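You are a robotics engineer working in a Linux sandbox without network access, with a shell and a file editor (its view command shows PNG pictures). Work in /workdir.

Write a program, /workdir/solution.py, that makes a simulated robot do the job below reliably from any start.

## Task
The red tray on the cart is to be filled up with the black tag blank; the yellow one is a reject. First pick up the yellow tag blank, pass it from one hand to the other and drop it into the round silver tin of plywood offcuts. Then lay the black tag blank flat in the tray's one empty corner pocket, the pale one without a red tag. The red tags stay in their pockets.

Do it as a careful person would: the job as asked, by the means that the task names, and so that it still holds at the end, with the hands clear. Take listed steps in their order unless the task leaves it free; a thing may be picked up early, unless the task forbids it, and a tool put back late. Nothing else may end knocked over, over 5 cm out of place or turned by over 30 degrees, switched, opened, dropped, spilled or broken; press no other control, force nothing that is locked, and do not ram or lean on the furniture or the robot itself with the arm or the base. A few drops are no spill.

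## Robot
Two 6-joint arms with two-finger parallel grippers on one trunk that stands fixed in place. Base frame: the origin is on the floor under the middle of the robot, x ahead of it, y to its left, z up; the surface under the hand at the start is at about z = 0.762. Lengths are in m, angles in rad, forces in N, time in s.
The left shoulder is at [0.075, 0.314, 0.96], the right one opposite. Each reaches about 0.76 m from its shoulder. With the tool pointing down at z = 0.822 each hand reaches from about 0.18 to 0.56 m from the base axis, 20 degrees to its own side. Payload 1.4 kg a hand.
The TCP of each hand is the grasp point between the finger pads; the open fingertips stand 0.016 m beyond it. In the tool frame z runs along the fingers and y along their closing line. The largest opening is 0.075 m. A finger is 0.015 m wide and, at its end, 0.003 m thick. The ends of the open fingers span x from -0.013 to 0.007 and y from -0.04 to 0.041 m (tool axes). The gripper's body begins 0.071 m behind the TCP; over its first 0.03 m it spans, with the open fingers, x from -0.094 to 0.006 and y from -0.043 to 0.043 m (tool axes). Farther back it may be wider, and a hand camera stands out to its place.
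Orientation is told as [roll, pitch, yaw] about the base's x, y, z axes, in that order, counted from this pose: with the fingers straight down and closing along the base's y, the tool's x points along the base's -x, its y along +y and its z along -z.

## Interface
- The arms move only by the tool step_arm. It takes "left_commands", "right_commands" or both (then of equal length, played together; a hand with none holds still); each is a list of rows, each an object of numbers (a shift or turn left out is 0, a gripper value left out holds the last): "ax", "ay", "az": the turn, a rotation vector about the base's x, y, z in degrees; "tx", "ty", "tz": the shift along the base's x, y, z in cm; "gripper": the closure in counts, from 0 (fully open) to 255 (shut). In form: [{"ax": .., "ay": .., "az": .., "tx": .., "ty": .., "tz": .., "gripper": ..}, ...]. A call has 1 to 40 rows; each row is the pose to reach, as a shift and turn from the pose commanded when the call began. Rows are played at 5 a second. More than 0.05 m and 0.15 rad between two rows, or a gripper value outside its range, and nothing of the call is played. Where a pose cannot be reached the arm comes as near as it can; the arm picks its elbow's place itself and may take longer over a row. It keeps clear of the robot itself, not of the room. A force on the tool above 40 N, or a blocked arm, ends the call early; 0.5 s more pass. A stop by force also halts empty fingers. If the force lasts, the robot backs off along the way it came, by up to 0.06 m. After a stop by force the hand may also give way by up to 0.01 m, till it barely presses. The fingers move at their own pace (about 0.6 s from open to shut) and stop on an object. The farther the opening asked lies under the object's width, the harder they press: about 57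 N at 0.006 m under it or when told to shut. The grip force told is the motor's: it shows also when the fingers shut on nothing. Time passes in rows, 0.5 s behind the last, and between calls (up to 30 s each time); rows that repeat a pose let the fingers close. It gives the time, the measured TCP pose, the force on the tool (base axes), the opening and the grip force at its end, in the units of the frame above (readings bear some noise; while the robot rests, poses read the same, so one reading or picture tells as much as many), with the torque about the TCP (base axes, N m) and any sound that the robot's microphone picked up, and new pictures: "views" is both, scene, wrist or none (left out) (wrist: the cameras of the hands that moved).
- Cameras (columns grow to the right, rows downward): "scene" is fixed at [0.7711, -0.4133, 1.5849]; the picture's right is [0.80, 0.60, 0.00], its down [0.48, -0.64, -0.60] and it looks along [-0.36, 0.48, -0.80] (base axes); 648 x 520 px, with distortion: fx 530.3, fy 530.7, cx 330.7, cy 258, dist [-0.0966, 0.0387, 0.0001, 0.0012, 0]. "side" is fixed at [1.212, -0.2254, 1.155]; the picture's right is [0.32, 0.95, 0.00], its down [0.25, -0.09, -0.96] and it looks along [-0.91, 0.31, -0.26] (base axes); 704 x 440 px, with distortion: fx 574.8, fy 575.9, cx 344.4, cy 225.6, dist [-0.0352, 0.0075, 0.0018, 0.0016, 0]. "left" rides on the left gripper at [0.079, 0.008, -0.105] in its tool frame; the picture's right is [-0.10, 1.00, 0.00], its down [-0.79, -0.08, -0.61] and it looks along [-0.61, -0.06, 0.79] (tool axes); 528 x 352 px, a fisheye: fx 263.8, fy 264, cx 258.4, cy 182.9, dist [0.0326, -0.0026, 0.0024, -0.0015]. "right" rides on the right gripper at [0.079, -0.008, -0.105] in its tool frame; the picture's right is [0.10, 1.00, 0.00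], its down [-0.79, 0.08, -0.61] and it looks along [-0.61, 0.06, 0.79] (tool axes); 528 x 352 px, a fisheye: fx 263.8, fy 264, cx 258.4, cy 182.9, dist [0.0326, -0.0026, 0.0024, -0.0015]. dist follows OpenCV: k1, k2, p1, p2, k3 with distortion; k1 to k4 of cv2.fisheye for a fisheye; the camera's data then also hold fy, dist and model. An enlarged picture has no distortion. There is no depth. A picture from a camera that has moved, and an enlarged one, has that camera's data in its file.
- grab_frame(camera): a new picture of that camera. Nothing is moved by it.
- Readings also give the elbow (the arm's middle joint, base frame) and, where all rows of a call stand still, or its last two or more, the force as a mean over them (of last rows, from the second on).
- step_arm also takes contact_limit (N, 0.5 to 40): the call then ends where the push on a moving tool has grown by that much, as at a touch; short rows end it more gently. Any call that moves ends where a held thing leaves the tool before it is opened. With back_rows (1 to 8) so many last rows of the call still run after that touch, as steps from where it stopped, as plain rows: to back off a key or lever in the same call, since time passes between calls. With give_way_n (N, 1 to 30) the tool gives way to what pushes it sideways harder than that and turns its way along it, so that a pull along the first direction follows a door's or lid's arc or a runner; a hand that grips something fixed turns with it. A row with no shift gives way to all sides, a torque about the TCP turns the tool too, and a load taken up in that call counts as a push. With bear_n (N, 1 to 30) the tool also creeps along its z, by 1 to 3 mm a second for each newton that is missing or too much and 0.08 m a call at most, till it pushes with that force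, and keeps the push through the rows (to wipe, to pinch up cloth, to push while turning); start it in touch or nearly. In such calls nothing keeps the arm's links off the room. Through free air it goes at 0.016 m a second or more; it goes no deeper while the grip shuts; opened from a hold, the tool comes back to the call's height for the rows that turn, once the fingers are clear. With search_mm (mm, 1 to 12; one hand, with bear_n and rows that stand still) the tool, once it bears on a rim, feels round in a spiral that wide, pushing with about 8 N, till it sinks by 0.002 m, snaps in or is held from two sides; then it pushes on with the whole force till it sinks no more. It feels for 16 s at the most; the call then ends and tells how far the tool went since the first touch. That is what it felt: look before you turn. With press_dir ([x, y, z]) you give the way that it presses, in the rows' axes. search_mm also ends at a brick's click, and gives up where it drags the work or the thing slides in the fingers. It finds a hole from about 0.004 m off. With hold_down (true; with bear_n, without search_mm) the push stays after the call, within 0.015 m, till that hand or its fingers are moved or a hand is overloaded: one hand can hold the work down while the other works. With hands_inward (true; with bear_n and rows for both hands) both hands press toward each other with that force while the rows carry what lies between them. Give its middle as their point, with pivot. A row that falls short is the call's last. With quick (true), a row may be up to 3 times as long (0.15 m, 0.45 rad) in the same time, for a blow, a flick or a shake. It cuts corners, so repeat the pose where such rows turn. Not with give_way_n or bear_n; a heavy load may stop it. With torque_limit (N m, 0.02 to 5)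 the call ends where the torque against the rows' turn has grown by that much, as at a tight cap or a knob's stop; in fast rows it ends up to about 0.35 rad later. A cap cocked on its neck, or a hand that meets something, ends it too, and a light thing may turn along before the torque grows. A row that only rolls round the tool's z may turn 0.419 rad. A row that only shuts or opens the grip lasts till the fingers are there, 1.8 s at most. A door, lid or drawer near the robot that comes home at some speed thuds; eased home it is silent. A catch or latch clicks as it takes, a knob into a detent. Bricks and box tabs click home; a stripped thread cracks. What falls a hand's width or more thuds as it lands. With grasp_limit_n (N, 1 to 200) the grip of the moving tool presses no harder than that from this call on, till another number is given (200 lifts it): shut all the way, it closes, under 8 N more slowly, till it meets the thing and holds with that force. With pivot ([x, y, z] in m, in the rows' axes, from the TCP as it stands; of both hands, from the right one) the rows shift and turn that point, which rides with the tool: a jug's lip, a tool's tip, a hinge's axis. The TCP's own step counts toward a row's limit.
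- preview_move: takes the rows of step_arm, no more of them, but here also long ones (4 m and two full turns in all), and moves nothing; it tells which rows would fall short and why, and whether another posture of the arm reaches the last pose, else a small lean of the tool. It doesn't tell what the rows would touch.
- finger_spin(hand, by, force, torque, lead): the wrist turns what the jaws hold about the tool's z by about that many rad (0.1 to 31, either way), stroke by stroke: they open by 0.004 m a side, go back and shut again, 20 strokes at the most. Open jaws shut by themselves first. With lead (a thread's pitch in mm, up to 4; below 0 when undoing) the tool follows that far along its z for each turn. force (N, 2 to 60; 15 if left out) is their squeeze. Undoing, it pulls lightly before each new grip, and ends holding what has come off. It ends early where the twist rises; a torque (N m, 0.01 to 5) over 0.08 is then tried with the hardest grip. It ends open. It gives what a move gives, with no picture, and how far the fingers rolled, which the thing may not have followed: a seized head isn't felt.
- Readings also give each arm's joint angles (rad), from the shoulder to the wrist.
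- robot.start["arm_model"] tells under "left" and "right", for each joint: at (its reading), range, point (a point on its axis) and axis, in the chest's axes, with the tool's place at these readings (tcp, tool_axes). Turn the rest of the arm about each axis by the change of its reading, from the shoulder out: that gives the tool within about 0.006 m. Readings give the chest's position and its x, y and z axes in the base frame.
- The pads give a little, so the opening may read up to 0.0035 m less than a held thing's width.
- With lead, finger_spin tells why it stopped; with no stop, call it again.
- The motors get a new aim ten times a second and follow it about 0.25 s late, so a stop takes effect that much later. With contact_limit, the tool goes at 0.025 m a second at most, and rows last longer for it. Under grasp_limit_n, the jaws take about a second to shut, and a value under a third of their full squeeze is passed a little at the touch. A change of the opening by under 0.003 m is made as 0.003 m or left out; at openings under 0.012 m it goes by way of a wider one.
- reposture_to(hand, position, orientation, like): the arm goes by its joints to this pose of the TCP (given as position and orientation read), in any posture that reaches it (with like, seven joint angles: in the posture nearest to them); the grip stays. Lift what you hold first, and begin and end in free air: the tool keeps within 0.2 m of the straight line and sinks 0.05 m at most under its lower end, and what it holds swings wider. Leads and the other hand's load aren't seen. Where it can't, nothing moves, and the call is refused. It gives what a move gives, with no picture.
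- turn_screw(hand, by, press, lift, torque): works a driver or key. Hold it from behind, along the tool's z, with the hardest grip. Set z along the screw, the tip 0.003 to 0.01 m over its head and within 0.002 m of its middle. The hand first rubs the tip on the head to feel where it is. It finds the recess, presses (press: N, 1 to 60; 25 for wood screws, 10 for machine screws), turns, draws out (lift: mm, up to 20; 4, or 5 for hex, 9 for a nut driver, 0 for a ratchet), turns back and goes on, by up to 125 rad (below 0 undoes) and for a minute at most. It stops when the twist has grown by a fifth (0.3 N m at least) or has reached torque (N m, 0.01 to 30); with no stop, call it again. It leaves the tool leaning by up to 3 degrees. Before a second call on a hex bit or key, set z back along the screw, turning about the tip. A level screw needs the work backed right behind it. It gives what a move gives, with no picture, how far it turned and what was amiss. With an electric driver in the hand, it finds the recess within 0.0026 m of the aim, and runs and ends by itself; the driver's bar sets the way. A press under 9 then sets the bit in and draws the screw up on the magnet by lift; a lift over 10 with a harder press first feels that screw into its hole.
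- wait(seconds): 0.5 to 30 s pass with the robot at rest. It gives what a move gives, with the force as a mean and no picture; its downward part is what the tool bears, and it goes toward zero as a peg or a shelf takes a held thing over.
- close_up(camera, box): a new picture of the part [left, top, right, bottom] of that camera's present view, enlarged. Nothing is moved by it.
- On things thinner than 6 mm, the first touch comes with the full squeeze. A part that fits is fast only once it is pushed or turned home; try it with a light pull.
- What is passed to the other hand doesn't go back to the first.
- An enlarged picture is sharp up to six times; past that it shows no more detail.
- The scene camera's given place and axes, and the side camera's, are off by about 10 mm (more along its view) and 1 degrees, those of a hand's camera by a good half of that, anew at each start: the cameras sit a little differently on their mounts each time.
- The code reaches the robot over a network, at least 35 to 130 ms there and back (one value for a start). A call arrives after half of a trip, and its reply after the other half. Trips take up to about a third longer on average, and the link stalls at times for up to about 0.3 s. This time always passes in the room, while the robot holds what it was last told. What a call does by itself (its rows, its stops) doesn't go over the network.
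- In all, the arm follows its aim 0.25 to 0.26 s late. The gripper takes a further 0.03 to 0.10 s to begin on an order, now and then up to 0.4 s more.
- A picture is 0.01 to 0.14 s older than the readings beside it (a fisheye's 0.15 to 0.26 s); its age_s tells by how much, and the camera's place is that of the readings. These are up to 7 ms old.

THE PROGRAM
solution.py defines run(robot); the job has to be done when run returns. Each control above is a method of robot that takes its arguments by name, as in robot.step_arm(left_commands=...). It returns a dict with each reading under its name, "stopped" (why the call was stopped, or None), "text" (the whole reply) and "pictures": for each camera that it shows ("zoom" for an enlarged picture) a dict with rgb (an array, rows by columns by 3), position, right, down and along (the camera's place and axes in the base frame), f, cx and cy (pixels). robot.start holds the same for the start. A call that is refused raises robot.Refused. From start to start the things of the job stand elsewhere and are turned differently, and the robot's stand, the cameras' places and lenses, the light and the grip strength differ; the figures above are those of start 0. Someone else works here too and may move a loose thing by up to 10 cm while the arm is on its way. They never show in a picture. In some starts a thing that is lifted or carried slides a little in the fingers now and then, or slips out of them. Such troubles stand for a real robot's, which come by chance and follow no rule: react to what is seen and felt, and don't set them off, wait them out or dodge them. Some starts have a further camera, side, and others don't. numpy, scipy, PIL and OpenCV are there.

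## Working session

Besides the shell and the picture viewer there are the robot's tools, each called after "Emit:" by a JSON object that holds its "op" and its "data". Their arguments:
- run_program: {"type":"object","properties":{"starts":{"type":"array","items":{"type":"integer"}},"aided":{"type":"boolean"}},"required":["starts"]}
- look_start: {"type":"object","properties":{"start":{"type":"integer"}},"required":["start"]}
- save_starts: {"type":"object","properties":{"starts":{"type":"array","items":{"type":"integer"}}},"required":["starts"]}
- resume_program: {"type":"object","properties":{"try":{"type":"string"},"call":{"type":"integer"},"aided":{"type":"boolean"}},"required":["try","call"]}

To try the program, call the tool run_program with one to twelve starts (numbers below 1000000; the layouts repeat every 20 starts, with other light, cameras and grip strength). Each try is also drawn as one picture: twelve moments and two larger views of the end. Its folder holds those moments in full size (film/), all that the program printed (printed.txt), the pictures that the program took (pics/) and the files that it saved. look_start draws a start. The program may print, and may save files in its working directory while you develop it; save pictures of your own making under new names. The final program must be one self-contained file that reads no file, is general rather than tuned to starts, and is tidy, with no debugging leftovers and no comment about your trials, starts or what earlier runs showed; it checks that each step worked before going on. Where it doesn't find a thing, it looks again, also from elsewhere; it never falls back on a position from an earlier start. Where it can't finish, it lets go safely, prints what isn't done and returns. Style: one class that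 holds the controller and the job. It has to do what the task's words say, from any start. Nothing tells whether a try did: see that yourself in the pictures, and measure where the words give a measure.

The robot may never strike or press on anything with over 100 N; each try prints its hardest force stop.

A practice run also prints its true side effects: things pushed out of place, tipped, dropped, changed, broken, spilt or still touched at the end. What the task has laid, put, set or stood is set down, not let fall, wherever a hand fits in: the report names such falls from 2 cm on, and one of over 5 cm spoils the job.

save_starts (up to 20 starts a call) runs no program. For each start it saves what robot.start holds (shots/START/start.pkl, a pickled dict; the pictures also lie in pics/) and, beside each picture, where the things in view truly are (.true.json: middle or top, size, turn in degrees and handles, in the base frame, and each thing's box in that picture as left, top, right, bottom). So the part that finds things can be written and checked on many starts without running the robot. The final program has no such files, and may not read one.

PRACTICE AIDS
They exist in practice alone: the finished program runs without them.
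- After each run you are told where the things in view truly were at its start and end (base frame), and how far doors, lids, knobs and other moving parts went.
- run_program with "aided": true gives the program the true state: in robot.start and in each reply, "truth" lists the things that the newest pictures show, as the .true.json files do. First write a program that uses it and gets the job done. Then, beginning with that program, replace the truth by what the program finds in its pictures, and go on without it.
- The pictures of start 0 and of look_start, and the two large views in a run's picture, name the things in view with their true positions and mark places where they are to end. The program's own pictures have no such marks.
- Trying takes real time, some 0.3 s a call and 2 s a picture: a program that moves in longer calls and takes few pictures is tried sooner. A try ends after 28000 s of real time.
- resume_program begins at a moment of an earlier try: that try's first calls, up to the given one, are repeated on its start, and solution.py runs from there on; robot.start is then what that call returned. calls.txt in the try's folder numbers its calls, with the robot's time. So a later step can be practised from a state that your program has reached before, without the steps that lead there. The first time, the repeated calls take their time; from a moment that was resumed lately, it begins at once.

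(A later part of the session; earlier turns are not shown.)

```bash
cd /workdir/dev; cat p1_geom.py
```

```text
"""Yellow tag blank: hand to hand and into the tin. Black tag blank: into the tray's empty pocket.

The arms' readings are off by millimetres and degrees, so the fixed cameras only show where to go.
All fine work is steered by the hand cameras: what such a camera sees is kept in the base frame as
that hand reads it, and is measured again as the hand comes nearer.
"""
import contextlib
import itertools

import cv2
import numpy as np
from scipy.ndimage import map_coordinates
from scipy.spatial.transform import Rotation

def DBG(*a, **k): pass
HANDS = ("left", "right")
SIDE = {"left": 1, "right": -1}
JOINTS = [0, 1, 3, 4, 5, 6]             # the entries of a joint reading that move
X, Y, Z = np.eye(3)
DOWN = np.diag([-1.0, 1.0, -1.0])       # tool axes at zero roll, pitch and yaw

# Sizes in metres. The frame of a tag or of the tray lies in its top face, with x along its length.
TOP = 0.762
TAG_L, TAG_W, TAG_T = 0.074, 0.046, 0.003
TRAY_L, TRAY_W, TRAY_T = 0.345, 0.257, 0.007
POCKET_L, POCKET_W = 0.077, 0.049
POCKETS = [(x, y) for x in (-0.124, -0.0413, 0.0413, 0.124) for y in (-0.0935, -0.0385, 0.0385, 0.0935)]
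CORNERS = [(x, y) for x in (-0.124, 0.124) for y in (-0.0935, 0.0935)]
BEVEL = 0.0002                          # the bare rim round a tag's coloured face
TIN_R, TIN_H = 0.06, 0.07
OPENING = 0.075
TIP_Z, TIP_FRONT, TIP_BACK = 0.016, 0.006, -0.004    # the flat end of a finger, in the tool frame
TIP_PLAY = 0.002                        # a fingertip touches a surface when it looks this high over it
CARRY = 0.013                           # how high a tag is lifted at first, and the black one carried
LEANS = np.radians([0, 5, -5, 10, -10, 15, -15, 20, -20, 25, -25, 30])


# ---------------------------------------------------------------- geometry

def rot(vector):
    angle = np.linalg.norm(vector)
    if angle < 1e-12:
        return np.eye(3)
    x, y, z = np.asarray(vector) / angle
    k = np.array([[0, -z, y], [z, 0, -x], [-y, x, 0]])
    return np.eye(3) + np.sin(angle) * k + (1 - np.cos(angle)) * k @ k


def rotvec(matrix):
    return Rotation.from_matrix(matrix).as_rotvec()


def frame(origin=(0, 0, 0), axes=None):
    pose = np.eye(4)
    pose[:3, 3] = origin
    if axes is not None:
        pose[:3, :3] = axes
    return pose


def lying(x, y, z, yaw=0.0):
    return frame((x, y, z), rot(Z * yaw))


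def inv(pose):
    return frame(-pose[:3, :3].T @ pose[:3, 3], pose[:3, :3].T)


def apply(pose, points):
    return np.asarray(points) @ pose[:3, :3].T + pose[:3, 3]


def unit(vector):
    return vector / np.linalg.norm(vector)


def heading(pose):
    return np.arctan2(pose[1, 0], pose[0, 0])


def gap(start, end):
    """The shift and the turn, in base axes, that lead from one pose to another."""
    return end[:3, 3] - start[:3, 3], rotvec(end[:3, :3] @ start[:3, :3].T)


def moved(pose, shift=(0, 0, 0), turn=(0, 0, 0)):
    return frame(pose[:3, 3] + shift, rot(turn) @ pose[:3, :3])


def upright(pose):
    """The least turn that makes a pose level."""
    return rot(np.cross(pose[:3, 2], Z))


def outline(length, width, centre=(0, 0), z=0.0):
    corners = np.array([[-1, -1], [1, -1], [1, 1], [-1, 1]]) * [length / 2, width / 2] + centre
    return np.c_[corners, np.full(4, z)]


def edge_points(polygons, step=0.003):
    """Points along level polygons, and the normals that point to the right of each side."""
    points, normals = [], []
    for corners in polygons:
        for a, b in zip(corners, np.roll(corners, -1, axis=0)):
            length, along = np.linalg.norm(b - a), unit(b - a)
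            spots = np.linspace(0.002, length - 0.002, max(2, int(length / step)))
            points.append(a + spots[:, None] * along)
            normals.append(np.tile(np.cross(along, Z), (len(spots), 1)))
    return np.vstack(points), np.vstack(normals)


TAG_EDGES = edge_points([outline(TAG_L - 2 * BEVEL, TAG_W - 2 * BEVEL)], 0.001)
TRAY_EDGES = edge_points([outline(TRAY_L, TRAY_W)]
                         + [outline(POCKET_L, POCKET_W, centre)[::-1] for centre in POCKETS])
SPOKES = np.array([rot(Z * angle) @ X for angle in np.radians(np.arange(0, 360, 3))])
RIM_EDGES = (TIN_R * SPOKES, SPOKES)


# ---------------------------------------------------------------- pictures
# A view is a picture's dict with "pose" (camera to base) and "free" (pixels not hidden by the hand).

def camera_pose(picture):
    u, _, v = np.linalg.svd(np.c_[picture["right"], picture["down"], picture["along"]])
    return frame(picture["position"], u @ v)


def project(view, points):
    """The pixels of points given in the base frame; far outside for points behind the camera."""
    local = apply(inv(view["pose"]), points)
    depth = np.maximum(local[..., 2], 1e-4)
    x, y = local[..., 0] / depth, local[..., 1] / depth
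    if "dist" in view:
        k, r = view["dist"], np.hypot(x, y) + 1e-9
        if view["model"] == "fisheye":
            t = np.arctan(r)
            scale = t * (1 + k[0] * t**2 + k[1] * t**4 + k[2] * t**6 + k[3] * t**8) / r
        else:
            r2 = np.minimum(r, 1.0) ** 2
            scale = 1 + k[0] * r2 + k[1] * r2**2
        x, y = x * scale, y * scale
    pixels = np.stack([x * view["f"] + view["cx"], y * view.get("fy", view["f"]) + view["cy"]], -1)
    return np.where(local[..., 2:] > 0.01, pixels, -1e4)


def sample(image, pixels, outside=0.0):
    return map_coordinates(image, [pixels[..., 1], pixels[..., 0]], order=1, cval=outside)


def plan_view(view, plane, half, step):
    """The picture laid onto a plane: colours, which cells are seen, and each cell's place."""
    xs, ys = (np.arange(-h, h + step / 2, step) for h in np.broadcast_to(half, 2))
    grid = np.stack(np.meshgrid(xs, ys, [0.0]), -1)[:, :, 0]
    pixels = project(view, apply(plane, grid)).astype(np.float32)
    colours = cv2.remap(cv2.GaussianBlur(view["rgb"], (0, 0), 0.7), pixels, None, cv2.INTER_LINEAR)
    seen = cv2.remap(view["free"], pixels, None, cv2.INTER_NEAREST) > 0.5
    return colours.astype(np.float32), seen, grid


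def redness(rgb):
    return rgb[..., 0].astype(np.float32) - rgb[..., 1]


def yellowness(rgb):
    return np.minimum(rgb[..., 0], rgb[..., 1]).astype(np.float32) - rgb[..., 2]


def shades(rgb):
    """Red and green on a scale that makes edges in the shade as strong as those in the light."""
    return 70 * np.log(rgb[..., :2].astype(np.float32) + 30)


def is_yellow(rgb):
    top = rgb[..., :2].max(-1).astype(np.float32)
    return (yellowness(rgb) > 0.1 * top + 8) & (np.abs(redness(rgb)) < 0.75 * yellowness(rgb))


def is_red(rgb):
    excess = rgb[..., 0].astype(np.float32) - 1.1 * rgb[..., 1:].max(-1)
    return np.clip((excess - 12) / 30, 0, 1) * (yellowness(rgb) < 0.4 * redness(rgb))


def surroundings(image):
    return cv2.medianBlur(image.clip(0, 255).astype(np.uint8), 75).astype(np.float32)


def stencil(shapes, yaw, step):
    """An image of turned rectangles, given as (corners, value), with its origin in the middle."""
    turned = [(corners @ rot(Z * yaw).T / step, value) for corners, value in shapes]
    half = np.ceil(np.max([np.abs(corners[:, :2]).max(0) for corners, _ in turned], 0)).astype(int)
    image = np.zeros((2 * half[1] + 1, 2 * half[0] + 1), np.float32)
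    for corners, value in turned:
        cv2.fillConvexPoly(image, np.round((corners[:, :2] + half) * 16).astype(np.int32), value, shift=4)
    return image


def correlate(image, kernel):
    return cv2.filter2D(image.astype(np.float32), -1, kernel, borderType=cv2.BORDER_CONSTANT)


def best_place(score, degrees, plane, grid):
    """The pose on a plane where score(yaw), an image over the grid, is highest, and that score."""
    best = (-np.inf, None)
    for yaw in np.radians(np.arange(0, 180, degrees)):
        scores = score(yaw)
        cell = np.unravel_index(scores.argmax(), scores.shape)
        if scores[cell] > best[0]:
            best = (float(scores[cell]), plane @ lying(*grid[cell], yaw))
    return best[1], best[0]


def spot_tag(view, colour, plane, half):
    """The rough pose on a plane of the yellow or black tag, or of the pale pocket; else None."""
    step = 0.002
    rgb, seen, grid = plan_view(view, plane, half, step)
    tint = redness(rgb) / (rgb[..., 0] + 20)        # a red tag keeps some of it even in glare
    neutral, level = np.clip(1 - 10 * tint, 0, 1), rgb.max(-1)
    if colour == "yellow":
        faint = np.clip((yellowness(rgb) - surroundings(yellowness(rgb)) - 6) / 8, 0, 1)
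        inside = outside = seen * np.maximum(is_yellow(rgb), faint * (level > 180) * (tint < 0.06))
    elif colour == "pale":
        inside, outside = neutral * (level > 75), ~seen | (neutral > 0)
    else:
        shade = level / (surroundings(level) + 1)
        dark = np.clip((0.9 - shade) / 0.25, 0, 1) * (1 - is_red(rgb))
        shining = neutral * (shade < 1) * (cv2.blur(neutral, (60, 60)) < 0.48)
        inside = outside = seen * np.maximum(dark, shining)

    def score(yaw):
        body = stencil([(outline(TAG_L - 0.004, TAG_W - 0.004), 1)], yaw, step)
        ring = stencil([(outline(TAG_L + 0.028, TAG_W + 0.028), 1),
                        (outline(TAG_L + 0.008, TAG_W + 0.008), 0)], yaw, step)
        return (correlate(seen * (inside + np.minimum(2.0 * inside - 1, 0)), body) / body.sum()
                + 1.5 * (correlate(1.0 - outside, ring) / ring.sum() - 1))

    pose, value = best_place(score, 4, plane, grid)
    return pose if value > 0.4 else None


def spot_held(view, guess):
    """Rough poses of the yellow tag in the air: the guess, tilted in several ways, laid over the yellow patch."""
    def middle_and_length(mask):
        pixels = np.argwhere(mask)[:, ::-1]
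        return pixels.mean(0), np.sqrt(np.linalg.eigvalsh(np.cov(pixels.T))[1])

    mask = cv2.morphologyEx((is_yellow(view["rgb"]) * view["free"]).astype(np.uint8), cv2.MORPH_OPEN, np.ones((5, 5)))
    count, labels, stats, _ = cv2.connectedComponentsWithStats(mask)
    if count < 2:
        return []
    middle, length = middle_and_length(labels == 1 + stats[1:, cv2.CC_STAT_AREA].argmax())
    poses, eye = [], view["pose"][:3, 3]
    for tilt in [(0, 0, 0), *(0.14 * np.eye(3)), *(-0.14 * np.eye(3))]:
        pose = guess @ frame(axes=rot(tilt))
        corners = project(view, apply(pose, outline(TAG_L, TAG_W))).round().astype(np.int32)
        drawn = cv2.fillConvexPoly(np.zeros_like(mask), corners, 1)
        if drawn.sum() > 50:
            now, span = middle_and_length(drawn)
            swing = rot(np.cross(sight_line(view, now), sight_line(view, middle)))
            poses += [frame(eye + swing @ (pose[:3, 3] - eye) * scale, pose[:3, :3])
                      for scale in (1, np.clip(span / length, 0.88, 1.12))]
    return poses


def spot_tray(view):
    """The rough pose of the tray on the cart, or None."""
    step, plane = 0.003, lying(0.5, 0, TOP + TRAY_T)
    rgb, seen, grid = plan_view(view, plane, (0.4, 0.8), step)
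    evidence = seen * (is_red(rgb) - 0.25)
    shapes = [(outline(TRAY_L + 0.06, TRAY_W + 0.06), -1), (outline(TRAY_L, TRAY_W), 1)]
    pose, value = best_place(lambda yaw: correlate(evidence, stencil(shapes, yaw, step)), 3, plane, grid)
    return pose if value * step**2 > 0.1 * TRAY_L * TRAY_W else None


def ring_support(view, plane, half, step):
    """For each cell of a plane, how well the picture's edges follow the tin's circle round it."""
    rgb, seen, grid = plan_view(view, plane, half, step)
    seen = cv2.erode(seen.astype(np.uint8), np.ones((5, 5), np.uint8))
    grey = np.log(rgb.mean(-1) + 20)
    gx, gy = (cv2.Sobel(grey, cv2.CV_32F, *order) / 8 for order in ((1, 0), (0, 1)))
    size = np.hypot(gx, gy) + 1e-6
    weight = seen * np.minimum(size / 0.04, 1) / size**2
    u, v = np.meshgrid(*[np.arange(-0.07, 0.0701, step)] * 2)
    ring, angle = np.exp(-0.5 * ((np.hypot(u, v) - TIN_R) / 0.002) ** 2), np.arctan2(v, u)
    support = (correlate(weight * (gx**2 - gy**2), ring * np.cos(2 * angle))
               + correlate(weight * 2 * gx * gy, ring * np.sin(2 * angle)))
    return support / ring.sum(), rgb, grid


def spot_tin(view, centre, half):
    """The rough pose of the tin's rim, or None: a ring over a ring, with plywood colours seen through it."""
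    step, half, rim_plane = 0.002, np.add(half, TIN_R), frame(centre)
    rim, rgb, grid = ring_support(view, rim_plane, half, step)
    foot = cv2.dilate(ring_support(view, moved(rim_plane, -Z * TIN_H), half, step)[0], np.ones((7, 7)))
    wood = (rgb[..., 0] - rgb[..., 2] > 0.2 * rgb[..., 0] + 4) & (yellowness(rgb) > 0.6 * redness(rgb))
    share = cv2.blur(wood.astype(np.float32), (45, 45))
    score = rim * (0.6 + 0.8 * np.clip(foot, 0, 0.5)) * (0.6 + 0.4 * np.minimum(share / 0.04, 1))
    cell = np.unravel_index(score.argmax(), score.shape)
    return frame(grid[cell] + centre) if score[cell] > 0.36 else None


def white_gains(rgb):
    """The factors that make the picture's grey things grey."""
    pixels = rgb.reshape(-1, 3).astype(np.float32)
    top = pixels.max(1)
    grey = pixels[(top > 70) & (top < 245) & (pixels.min(1) > 0.6 * top)]
    if len(grey) < 500:
        return np.ones(3)
    return 1 / np.median(grey / grey.mean(1, keepdims=True), 0)


def find_edges(view, image, pose, edges, reach, least, kind):
    """The image's edges within reach of a model's edge points.

    kind tells which is meant: the steepest "fall" outwards or, in an image of several layers, the
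    steepest "change" or the "first" clear one.
    """
    points, normals = edges
    pixels = project(view, apply(pose, points))
    along = project(view, apply(pose, points + 1e-4 * np.cross(normals, Z))) - pixels
    outward = project(view, apply(pose, points + 1e-4 * normals)) - pixels
    across = np.c_[along[:, 1], -along[:, 0]] / (np.linalg.norm(along, axis=1, keepdims=True) + 1e-12)
    scale = (across * outward).sum(1) * 1e4
    across, scale = across * np.sign(scale)[:, None], np.abs(scale)
    shown = sample(view["free"], pixels) > 0.99
    if not shown.any():
        return shown, shown, pixels, across, scale
    span = np.clip(reach * scale, 2, 90)[:, None]
    steps = np.arange(-int(span[shown].max()) - 2.0, int(span[shown].max()) + 3)
    lines = pixels[:, None] + steps[:, None] * across[:, None]
    profiles = np.array([sample(layer, lines, np.nan) for layer in cv2.split(image)])
    falls, steps = np.nan_to_num(profiles[..., :-2] - profiles[..., 2:]), steps[1:-1]
    fall = falls[0] if kind == "fall" else np.linalg.norm(falls, axis=0)
    if kind == "first":
        merit = np.minimum(fall, 12) * (1 - 0.2 * steps / span)
    else:
        merit = fall * (1 - 0.6 * (steps / span) ** 2)
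    merit = (merit * (np.abs(steps) <= span))[:, 1:-1] * (fall[:, 1:-1] >= np.maximum(fall[:, :-2], fall[:, 2:]))
    rows, peak = np.arange(len(points)), merit.argmax(1) + 1
    a, b, c = (fall[rows, peak + k] for k in (-1, 0, 1))
    offset = steps[peak] + np.clip(0.5 * (a - c) / np.minimum(a - 2 * b + c, -1e-6), -1, 1)
    found = pixels + offset[:, None] * across
    good = shown & (merit.max(1) > least) & (sample(view["free"], found) > 0.99)
    return shown, good, found, across, scale


def fit_edges(view, image, pose, edges, reaches, slack, least=6.0, kind="fall"):
    """Moves a model until its edges lie on those of the image.

    slack tells how far the given pose may be off: along and about its own three axes. Returns the
    new pose, and which edge points are in sight and which of them lie on an edge.
    """
    image = cv2.GaussianBlur(image, (0, 0), 0.8)
    start, change, stiffness = pose, np.zeros(6), 1 / np.square(slack)

    def posed(twist):
        return start @ frame(twist[:3], rot(twist[3:]))

    for reach in reaches:
        shown, good, found, across, scale = find_edges(view, image, posed(change), edges, reach, least, kind)
        if good.sum() < 20:
            return pose, shown, good & False

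        def misses(twist):
            pixels = project(view, apply(posed(twist), edges[0][good]))
            return ((pixels - found[good]) * across[good]).sum(1)

        width = max(1.0, 0.5 * reach * np.median(scale[good]))
        miss = misses(change)
        slope = np.array([(misses(change + nudge) - miss) / 1e-5 for nudge in np.eye(6) * 1e-5]).T
        for _ in range(4):
            weight = 0.1 / (1 + (miss / width) ** 2) ** 2
            step = np.linalg.solve(slope.T @ (slope * weight[:, None]) + np.diag(stiffness),
                                   -slope.T @ (weight * miss) - stiffness * change)
            change, miss = change + step, miss + slope @ step
    good[good] = np.abs(miss) < np.maximum(1.0, 0.0004 * scale[good])
    return posed(change), shown, good


def fit_tag(view, colour, *guesses, fixed=False):
    """The exact pose of a tag that is near one of the guesses, or None. A fixed guess is only checked."""
    image, kind = (yellowness(view["rgb"]), "fall") if colour == "yellow" else (shades(view["rgb"]), "first")
    slack, reaches = np.array((0.02, 0.02, 0.02, 0.1, 0.1, 0.2)), (0.008, 0.004, 0.002, 0.001, 0.001)
    if fixed:
        slack, reaches = slack * 1e-5, reaches[-1:]
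    fits = [fit_edges(view, image, guess, TAG_EDGES, reaches, slack, 3.0, kind) for guess in guesses]
    if not fits:
        return None
    pose, shown, good = max(fits, key=lambda fit: fit[2].sum())
    sides = [TAG_EDGES[1] @ normal > 0.5 for normal in (X, Y, -X, -Y)]
    fair = good.sum() > 0.65 * shown.sum() and all(good[side].sum() > (15 if fixed else 8) for side in sides)
    DBG("  tag", colour, "fixed" * fixed, shown.sum(), [int(good[side].sum()) for side in sides], fair, [int(f[2].sum()) for f in fits] if len(fits) > 1 else "", view=view, tag=pose)
    return pose if fair else None


def fit_tray(view, guess, span=0.007):
    """The exact pose of the tray, or None. Its ribs are alike, so shifts of the guess up to span are tried."""
    image, slack, reaches = redness(view["rgb"]), (0.02, 0.02, 0.02, 0.1, 0.1, 0.1), (0.004, 0.003, 0.002, 0.001, 0.001)
    best = fit_edges(view, image, guess, TRAY_EDGES, reaches, slack)
    for way, most in ((Y, span), (X, span), (Y, 0.007)):
        shifts = [sign * size for size in np.arange(0.007, most + 0.001, 0.007) for sign in (1, -1)]
        fits = [fit_edges(view, image, best[0] @ frame(way * shift), TRAY_EDGES, reaches, slack) for shift in shifts]
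        best = max([best] + fits, key=lambda fit: fit[2].sum())
    pose, shown, good = best
    ways = [np.abs(TRAY_EDGES[1] @ normal) > 0.5 for normal in (X, Y)]
    fair = all(good[way].sum() > max(25, 0.4 * shown[way].sum()) for way in ways)
    DBG("  tray", [(int(good[way].sum()), int(shown[way].sum())) for way in ways], fair, view=view, tray=pose)
    return pose if fair else None


def fit_tin(view, *guesses):
    """The exact pose of the tin's rim, or None. Each guess is tried nearer, farther and shifted, too."""
    image, eye = shades(view["rgb"]), view["pose"][:3, 3]
    slack, reaches = (0.02, 0.02, 0.02, 0.1, 0.1, 0.001), (0.01, 0.006, 0.004, 0.002, 0.001)
    starts = [frame(eye + (guess[:3, 3] - eye) * scale + shift, guess[:3, :3]) for guess in guesses
              for scale in (1, 0.94, 1.06) for shift in 0.007 * np.array([0 * X, X, Y, -X, -Y])]
    fits = [fit_edges(view, image, start, RIM_EDGES, reaches, slack, 4.0, "change") for start in starts]
    fits = [fit for fit in fits if fit[0][2, 3] > TOP + TIN_H / 3]      # a lower circle is its foot
    if not fits:
        return None
    pose, shown, good = max(fits, key=lambda fit: fit[2].sum())
    fair = good.sum() > max(50, 0.7 * shown.sum()) and pose[2, 2] > 0.96
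    DBG("  tin", pose[:3, 3] * 1000, np.degrees(pose[:2, 2]), good.sum(), shown.sum(), fair, view=view, points=apply(pose, RIM_EDGES[0]))
    return pose if fair else None


def same_way(pose, like):
    """The pose, or its twin after half a turn, whichever points more like another one."""
    return pose if pose[:3, 0] @ like[:3, 0] >= 0 else pose @ lying(0, 0, 0, np.pi)


def finger_end(view, other, near):
    """The pixel of a fingertip's front corner: what is dark near there, but not in the other view."""
    pixel = project(view, near)
    upward = unit(project(view, near + 0.001 * view["tool"][:3, 0]) - pixel)
    size = view["f"] / 0.14
    here, there = (cv2.GaussianBlur(v["rgb"][..., 0].astype(np.float32), (0, 0), 0.8) for v in (view, other))
    sideways, up = np.meshgrid(np.arange(-0.016 * size, 0.016 * size, 0.5),
                               np.arange(-0.022 * size, 0.016 * size, 0.5))
    pixels = pixel + up[..., None] * upward + sideways[..., None] * [upward[1], -upward[0]]
    dark = sample(here, pixels, 255) < 0.66 * sample(there, pixels)
    count, labels, stats, _ = cv2.connectedComponentsWithStats(dark.astype(np.uint8))
    if count < 2:
        return None
    finger = labels == 1 + stats[1:, cv2.CC_STAT_AREA].argmax()
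    end = up[finger].max()
    middle = sideways[finger & (up > end - 0.0006 * size)].mean()
    return pixel + end * upward + middle * np.array([upward[1], -upward[0]])


def sight_line(view, pixel):
    """The direction, in the base frame, of a pixel of an enlarged picture."""
    return view["pose"][:3, :3] @ unit(np.r_[(pixel - (view["cx"], view["cy"])) / view["f"], 1])


def hand_parts(opening):
    """Convex parts that cover the fingers and the gripper's body, in the tool frame."""
    inner = opening / 2
    tip = [(x, inner + y, TIP_Z) for x in (TIP_BACK, TIP_FRONT) for y in (0, 0.003)]
    knuckle = [(x, inner + y, -0.008) for x in (-0.026, 0.008) for y in (0, 0.009)]
    root = [(x, inner + y, -0.04) for x in (-0.065, 0.01) for y in (0, 0.026)]
    slide = [(x, inner + y, -0.06) for x in (-0.094, 0.01) for y in (0, 0.03)]
    body = [(x, y, z) for x in (-0.094, -0.02) for y in (-0.06, 0.06) for z in (-0.09, -0.044)]
    finger = [np.array(part) for part in (tip + knuckle, knuckle + root, root + slide)]
    return finger + [part * (1, -1, 1) for part in finger] + [np.array(body)]
```

```bash
cd /workdir/dev; cat p3_job.py
```

```text
def grasp_pose(tag, side, lean):
    """The tool pose that takes a lying tag by its long edges, with the fingertips on the surface under it.

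    side (1 or -1) tells over which end the camera stands; a lean above zero lowers the camera.
    """
    axes = np.diag([side, -side, -1.0]) @ rot(-Y * lean)
    corner = np.array([np.interp(lean, (-0.05, 0.05), (TIP_BACK, TIP_FRONT)), 0, TIP_Z])
    return tag @ frame(Z * (TIP_PLAY - TAG_T) - axes @ corner, axes)


def pinch_pose(tag, side, away=0.0):
    """The tool pose that pinches the faces of a tag's front end; side (1 or -1) is the camera's side.

    As away grows to 1, the hand draws back and tilts, so that its camera sees the tag's top face.
    """
    return (tag @ frame((TAG_L / 2 + TIP_Z - 0.02 + 0.08 * away, 0.003 * side, 0.04 * away - TAG_T / 2))
            @ frame(axes=rot(-Y * 0.6 * away) @ np.c_[Y * side, -Z * side, -X]))


def seating(pocket, tag):
    """How far a tag's corners stay inside the pocket's edges, and how high their top stands over the tray."""
    corners = apply(inv(pocket) @ tag, outline(TAG_L, TAG_W))
    return ((POCKET_L / 2, POCKET_W / 2) - np.abs(corners[:, :2])).min(), corners[:, 2]


class Trouble(Exception):
    """A step that did not work, and why."""


class TagJob:
    """The controller of both arms and the job."""

    def __init__(self, robot):
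        self.robot = robot
        self.state = robot.start
        self.lenses = robot.start["pictures"]
        self.gains = {name: white_gains(picture["rgb"]) for name, picture in self.lenses.items()}
        self.aim = {hand: self.tool(hand) for hand in HANDS}
        self.mount = {hand: inv(self.tool(hand)) @ camera_pose(self.lenses[hand]) for hand in HANDS}
        self.mount_error = {hand: np.eye(4) for hand in HANDS}
        self.chain = {hand: self.read_chain(hand) for hand in HANDS}
        self.tray = self.corner = self.tin = None

    # ------------------------------------------------------------ readings and kinematics

    def tool(self, hand):
        axes = Rotation.from_euler("xyz", self.state[hand + "_orientation"]).as_matrix() @ DOWN
        return frame(self.state[hand + "_position"], axes)

    def joints(self, hand):
        return np.array(self.state[hand + "_joint angles"])[JOINTS]

    def opening(self, hand):
        return self.state[hand + "_grip_width"]

    def read_chain(self, hand):
        model = self.robot.start["arm_model"][hand]
        chest = frame(self.state["chest position"], np.transpose(self.state["chest axes"]))
        chain = {key: np.array(model[key])[JOINTS] for key in ("at", "range", "point", "axis")}
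        chain["point"] = apply(chest, chain["point"])
        chain["axis"] = np.array([unit(chest[:3, :3] @ axis) for axis in chain["axis"]])
        chain["tool"] = chest @ frame(model["tcp"], Rotation.from_matrix(np.transpose(model["tool_axes"])).as_matrix())
        return chain

    def forward(self, hand, joints):
        """The tool pose at these joint angles, and how each joint shifts and turns it."""
        chain, link, points, axes = self.chain[hand], np.eye(4), [], []
        for point, axis, angle in zip(chain["point"], chain["axis"], joints - chain["at"]):
            points.append(apply(link, point))
            axes.append(link[:3, :3] @ axis)
            turn = rot(axis * angle)
            link = link @ frame(point - turn @ point, turn)
        pose = link @ chain["tool"]
        return pose, np.vstack([np.cross(axes, pose[:3, 3] - points).T, np.transpose(axes)])

    def inverse(self, hand, pose, seed=None):
        """Joint angles for a tool pose, and how far they stay from the limits (below 0: out of reach)."""
        chain = self.chain[hand]
        if seed is None:
            offset = pose[:3, 3] - chain["point"][0]
            seed = np.array([np.arctan2(offset[1], offset[0]) * chain["axis"][0][2], 0.7, 1.2, 1.0, 1.57, 0])
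            seed[5] = rotvec(self.forward(hand, seed)[0][:3, :3].T @ pose[:3, :3])[2] * chain["axis"][5] @ chain["tool"][:3, 2]
        joints, weights = seed.copy(), np.repeat([1, 0.2], 3)
        for _ in range(30):
            reached, slopes = self.forward(hand, joints)
            miss, slopes = np.concatenate(gap(reached, pose)) * weights, slopes * weights[:, None]
            if np.linalg.norm(miss) < 2e-5:
                room = np.minimum(joints - chain["range"][:, 0], chain["range"][:, 1] - joints)
                return joints, min(room.min(), 0.5 * (joints[2] - 0.15))
            step = np.linalg.solve(slopes.T @ slopes + 1e-5 * np.eye(6), slopes.T @ miss)
            joints += step * min(1, 0.4 / np.abs(step).max())
            joints[2] = max(joints[2], 0.05)
        return joints, -1.0

    def room(self, hand, *poses):
        return min(self.inverse(hand, pose)[1] for pose in poses)

    # ------------------------------------------------------------ motion

    def play(self, paths, grips=None, **options):
        """Sends lists of tool poses, one a row, for one or both hands. Tells whether all were played."""
        count = max(map(len, paths.values()))
        for first in range(0, count, 40):
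            commands, ends = {}, {}
            for hand, path in paths.items():
                rows = commands[hand + "_commands"] = []
                for index in range(first, min(first + 40, count)):
                    ends[hand] = path[min(index, len(path) - 1)]
                    shift, turn = gap(self.aim[hand], ends[hand])
                    values = np.r_[shift * 100, np.degrees(turn)].tolist()
                    rows.append(dict(zip(("tx", "ty", "tz", "ax", "ay", "az"), values)))
                    if grips and hand in grips:
                        rows[-1]["gripper"] = round(255 * (1 - grips[hand] / OPENING))
            self.state = self.robot.step_arm(**commands, **options)
            if self.state["stopped"]:
                DBG("STOPPED", self.state["stopped"], self.state["text"][:300])
                self.aim.update({hand: self.tool(hand) for hand in paths})
                return False
            self.aim.update(ends)
        return True

    def grip(self, hand, opening, rows=5):
        return self.play({hand: [self.aim[hand]] * rows}, {hand: opening})

    def straight(self, start, end, step=0.02):
        shift, turn = gap(start, end)
        count = int(max(np.linalg.norm(shift) / step, np.linalg.norm(turn) / 0.1)) + 1
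        return [moved(start, shift * k, turn * k) for k in np.arange(1, count + 1) / count]

    def swing(self, hand, pose):
        """A path on which all joints turn evenly, easing in and out."""
        start, _ = self.inverse(hand, self.aim[hand], self.joints(hand))
        end, room = self.inverse(hand, pose)
        if room < 0:
            raise Trouble(f"a pose is out of the {hand} hand's reach")
        coarse = [self.forward(hand, start + (end - start) * k)[0] for k in np.linspace(0, 1, 11)]
        steps = np.array([np.linalg.norm(gap(a, b), axis=1) for a, b in zip(coarse, coarse[1:])])
        count = int((10 * steps.max(0) / (0.028, 0.09)).max()) + 2
        eased = 0.5 - 0.5 * np.cos(np.pi * np.arange(1, count + 1) / count)
        return [self.forward(hand, start + (end - start) * k)[0] for k in eased]

    def travel(self, **poses):
        return self.play({hand: self.swing(hand, pose) for hand, pose in poses.items()})

    def nudge(self, hand, shift, turn=(0, 0, 0), step=0.02, **options):
        """Shifts and turns a hand's aim."""
        return self.play({hand: self.straight(self.aim[hand], moved(self.aim[hand], shift, turn), step)}, **options)

    def reach(self, hand, pose, within=0.003, tries=4, step=0.02):
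        """Goes straight to a pose and pushes on till the readings, which trail the aim, are there."""
        for _ in range(tries):
            shift, turn = gap(self.tool(hand), pose)
            if max(np.linalg.norm(shift), 0.06 * np.linalg.norm(turn)) < within:
                break
            if not self.nudge(hand, shift, turn, step):
                return False
        return True

    def advance(self, hand, pose, thing, within=0.003, tries=4):
        """Reaches a pose that was measured from a level thing. Returns where that should show now, or None.

        How much the thing seems to be tilted tells how the hand's readings are askew.
        """
        shift = pose[:3, 3] - self.tool(hand)[:3, 3]
        drift = upright(thing) @ shift - shift
        return moved(thing, drift) if self.reach(hand, moved(pose, drift), within, tries, 0.015) else None

    def rise(self, hand, height=0.89):
        """Lifts a hand straight up, as far towards this height as it reaches."""
        start = self.tool(hand)
        for share in (1.0, 0.7, 0.4):
            pose = moved(start, Z * share * (height - start[2, 3]))
            if height > start[2, 3] and self.inverse(hand, pose, self.joints(hand))[1] > 0:
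                self.play({hand: self.straight(self.aim[hand], pose)})
                return

    def hover(self, hand, pose, height):
        """Travels to a pose above the given one, drawn back towards the shoulder as far as is needed."""
        inward = unit((self.chain[hand]["point"][0] - pose[:3, 3]) * (1, 1, 0))
        for back in np.arange(0, 0.13, 0.02):
            above = moved(pose, Z * height + inward * back)
            if self.room(hand, above) > 0.05:
                break
        return self.travel(**{hand: above})

    def park(self, *hands):
        """Takes hands up and aside, out of the fixed cameras' way."""
        for hand in hands:
            self.rise(hand)
        for _ in range(2):
            if self.travel(**{hand: frame((0.19, 0.51 * SIDE[hand], 1.02), DOWN) for hand in hands}):
                break

    # ------------------------------------------------------------ cameras

    def view(self, camera, picture):
        """A picture with its colours balanced, its camera's pose put right and the own hand masked."""
        view = dict(picture, pose=camera_pose(picture), free=np.ones(picture["rgb"].shape[:2], np.float32),
                    rgb=(picture["rgb"] * self.gains[camera]).astype(np.float32))
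        if camera in HANDS:
            view["tool"] = self.tool(camera)
            view["pose"] = view["tool"] @ self.mount_error[camera] @ self.mount[camera]
            for part in hand_parts(self.opening(camera)):
                self.hide(view, apply(view["tool"], part))
        return view

    @staticmethod
    def hide(view, points):
        pixels = project(view, points)
        hull = cv2.convexHull(pixels[pixels[:, 0] > -1e4].clip(-5000, 5000).astype(np.int32))
        if hull is not None:
            cv2.fillConvexPoly(view["free"], hull, 0)
            cv2.polylines(view["free"], [hull], True, 0, 2 + int(view["f"] / 150))

    def look(self, camera):
        return self.view(camera, self.robot.grab_frame(camera=camera)["pictures"][camera])

    def look_at(self, hand, points):
        """An enlarged picture from a hand's camera that takes in these points."""
        lens = dict(self.lenses[hand], pose=self.tool(hand) @ self.mount_error[hand] @ self.mount[hand])
        height, width = lens["rgb"].shape[:2]
        pixels = project(lens, points)
        low = np.clip(pixels.min(0), (90, 10), (width - 150, height - 70))
        high = np.clip(pixels.max(0), low + 50, (width - 90, height - 10))
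        box = np.r_[low, high].round().astype(int).tolist()
        return self.view(hand, self.robot.close_up(camera=hand, box=box)["pictures"]["zoom"])

    def calibrate(self, hand):
        """Finds where a hand's camera truly sits, from its fingertips when shut and when open."""
        window = apply(self.tool(hand), outline(0.03, 0.1, z=TIP_Z))
        self.grip(hand, 0)
        shut = self.look_at(hand, window)
        self.grip(hand, OPENING)
        wide = self.look_at(hand, window)
        half = self.opening(hand) / 2 + 0.00165
        tips = np.array([(TIP_FRONT, y, TIP_Z) for y in (-half, 0, half)])
        pairs = ((wide, shut), (shut, wide), (wide, shut))
        pixels = [finger_end(*pair, apply(pair[0]["tool"], tip)) for pair, tip in zip(pairs, tips)]
        if any(pixel is None for pixel in pixels):
            return False
        lines = np.array([view["tool"][:3, :3].T @ sight_line(view, pixel) for (view, _), pixel in zip(pairs, pixels)])
        eye = (self.mount_error[hand] @ self.mount[hand])[:3, 3]
        system = np.vstack([np.c_[np.cross(line, np.eye(3)).T, np.cross(line, np.cross(lines[1], tip - tips[1]))]
                            for line, tip in zip(lines, tips)])
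        wanted = np.concatenate([np.cross(line, tip - eye) for line, tip in zip(lines, tips)])
        answer = np.linalg.lstsq(system, wanted, rcond=None)[0]
        residue = np.abs(system @ answer - wanted).max()
        DBG("calib", hand, answer[:3] * 1000, np.degrees(answer[3]), residue * 1000, views=(shut, wide), pixels=pixels)
        if residue > 0.0005 or np.linalg.norm(answer[:3]) > 0.02 or abs(answer[3]) > 0.04:
            return False
        turn = rot(lines[1] * answer[3])
        self.mount_error[hand] = frame(eye + answer[:3] - turn @ eye, turn) @ self.mount_error[hand]
        return True
```

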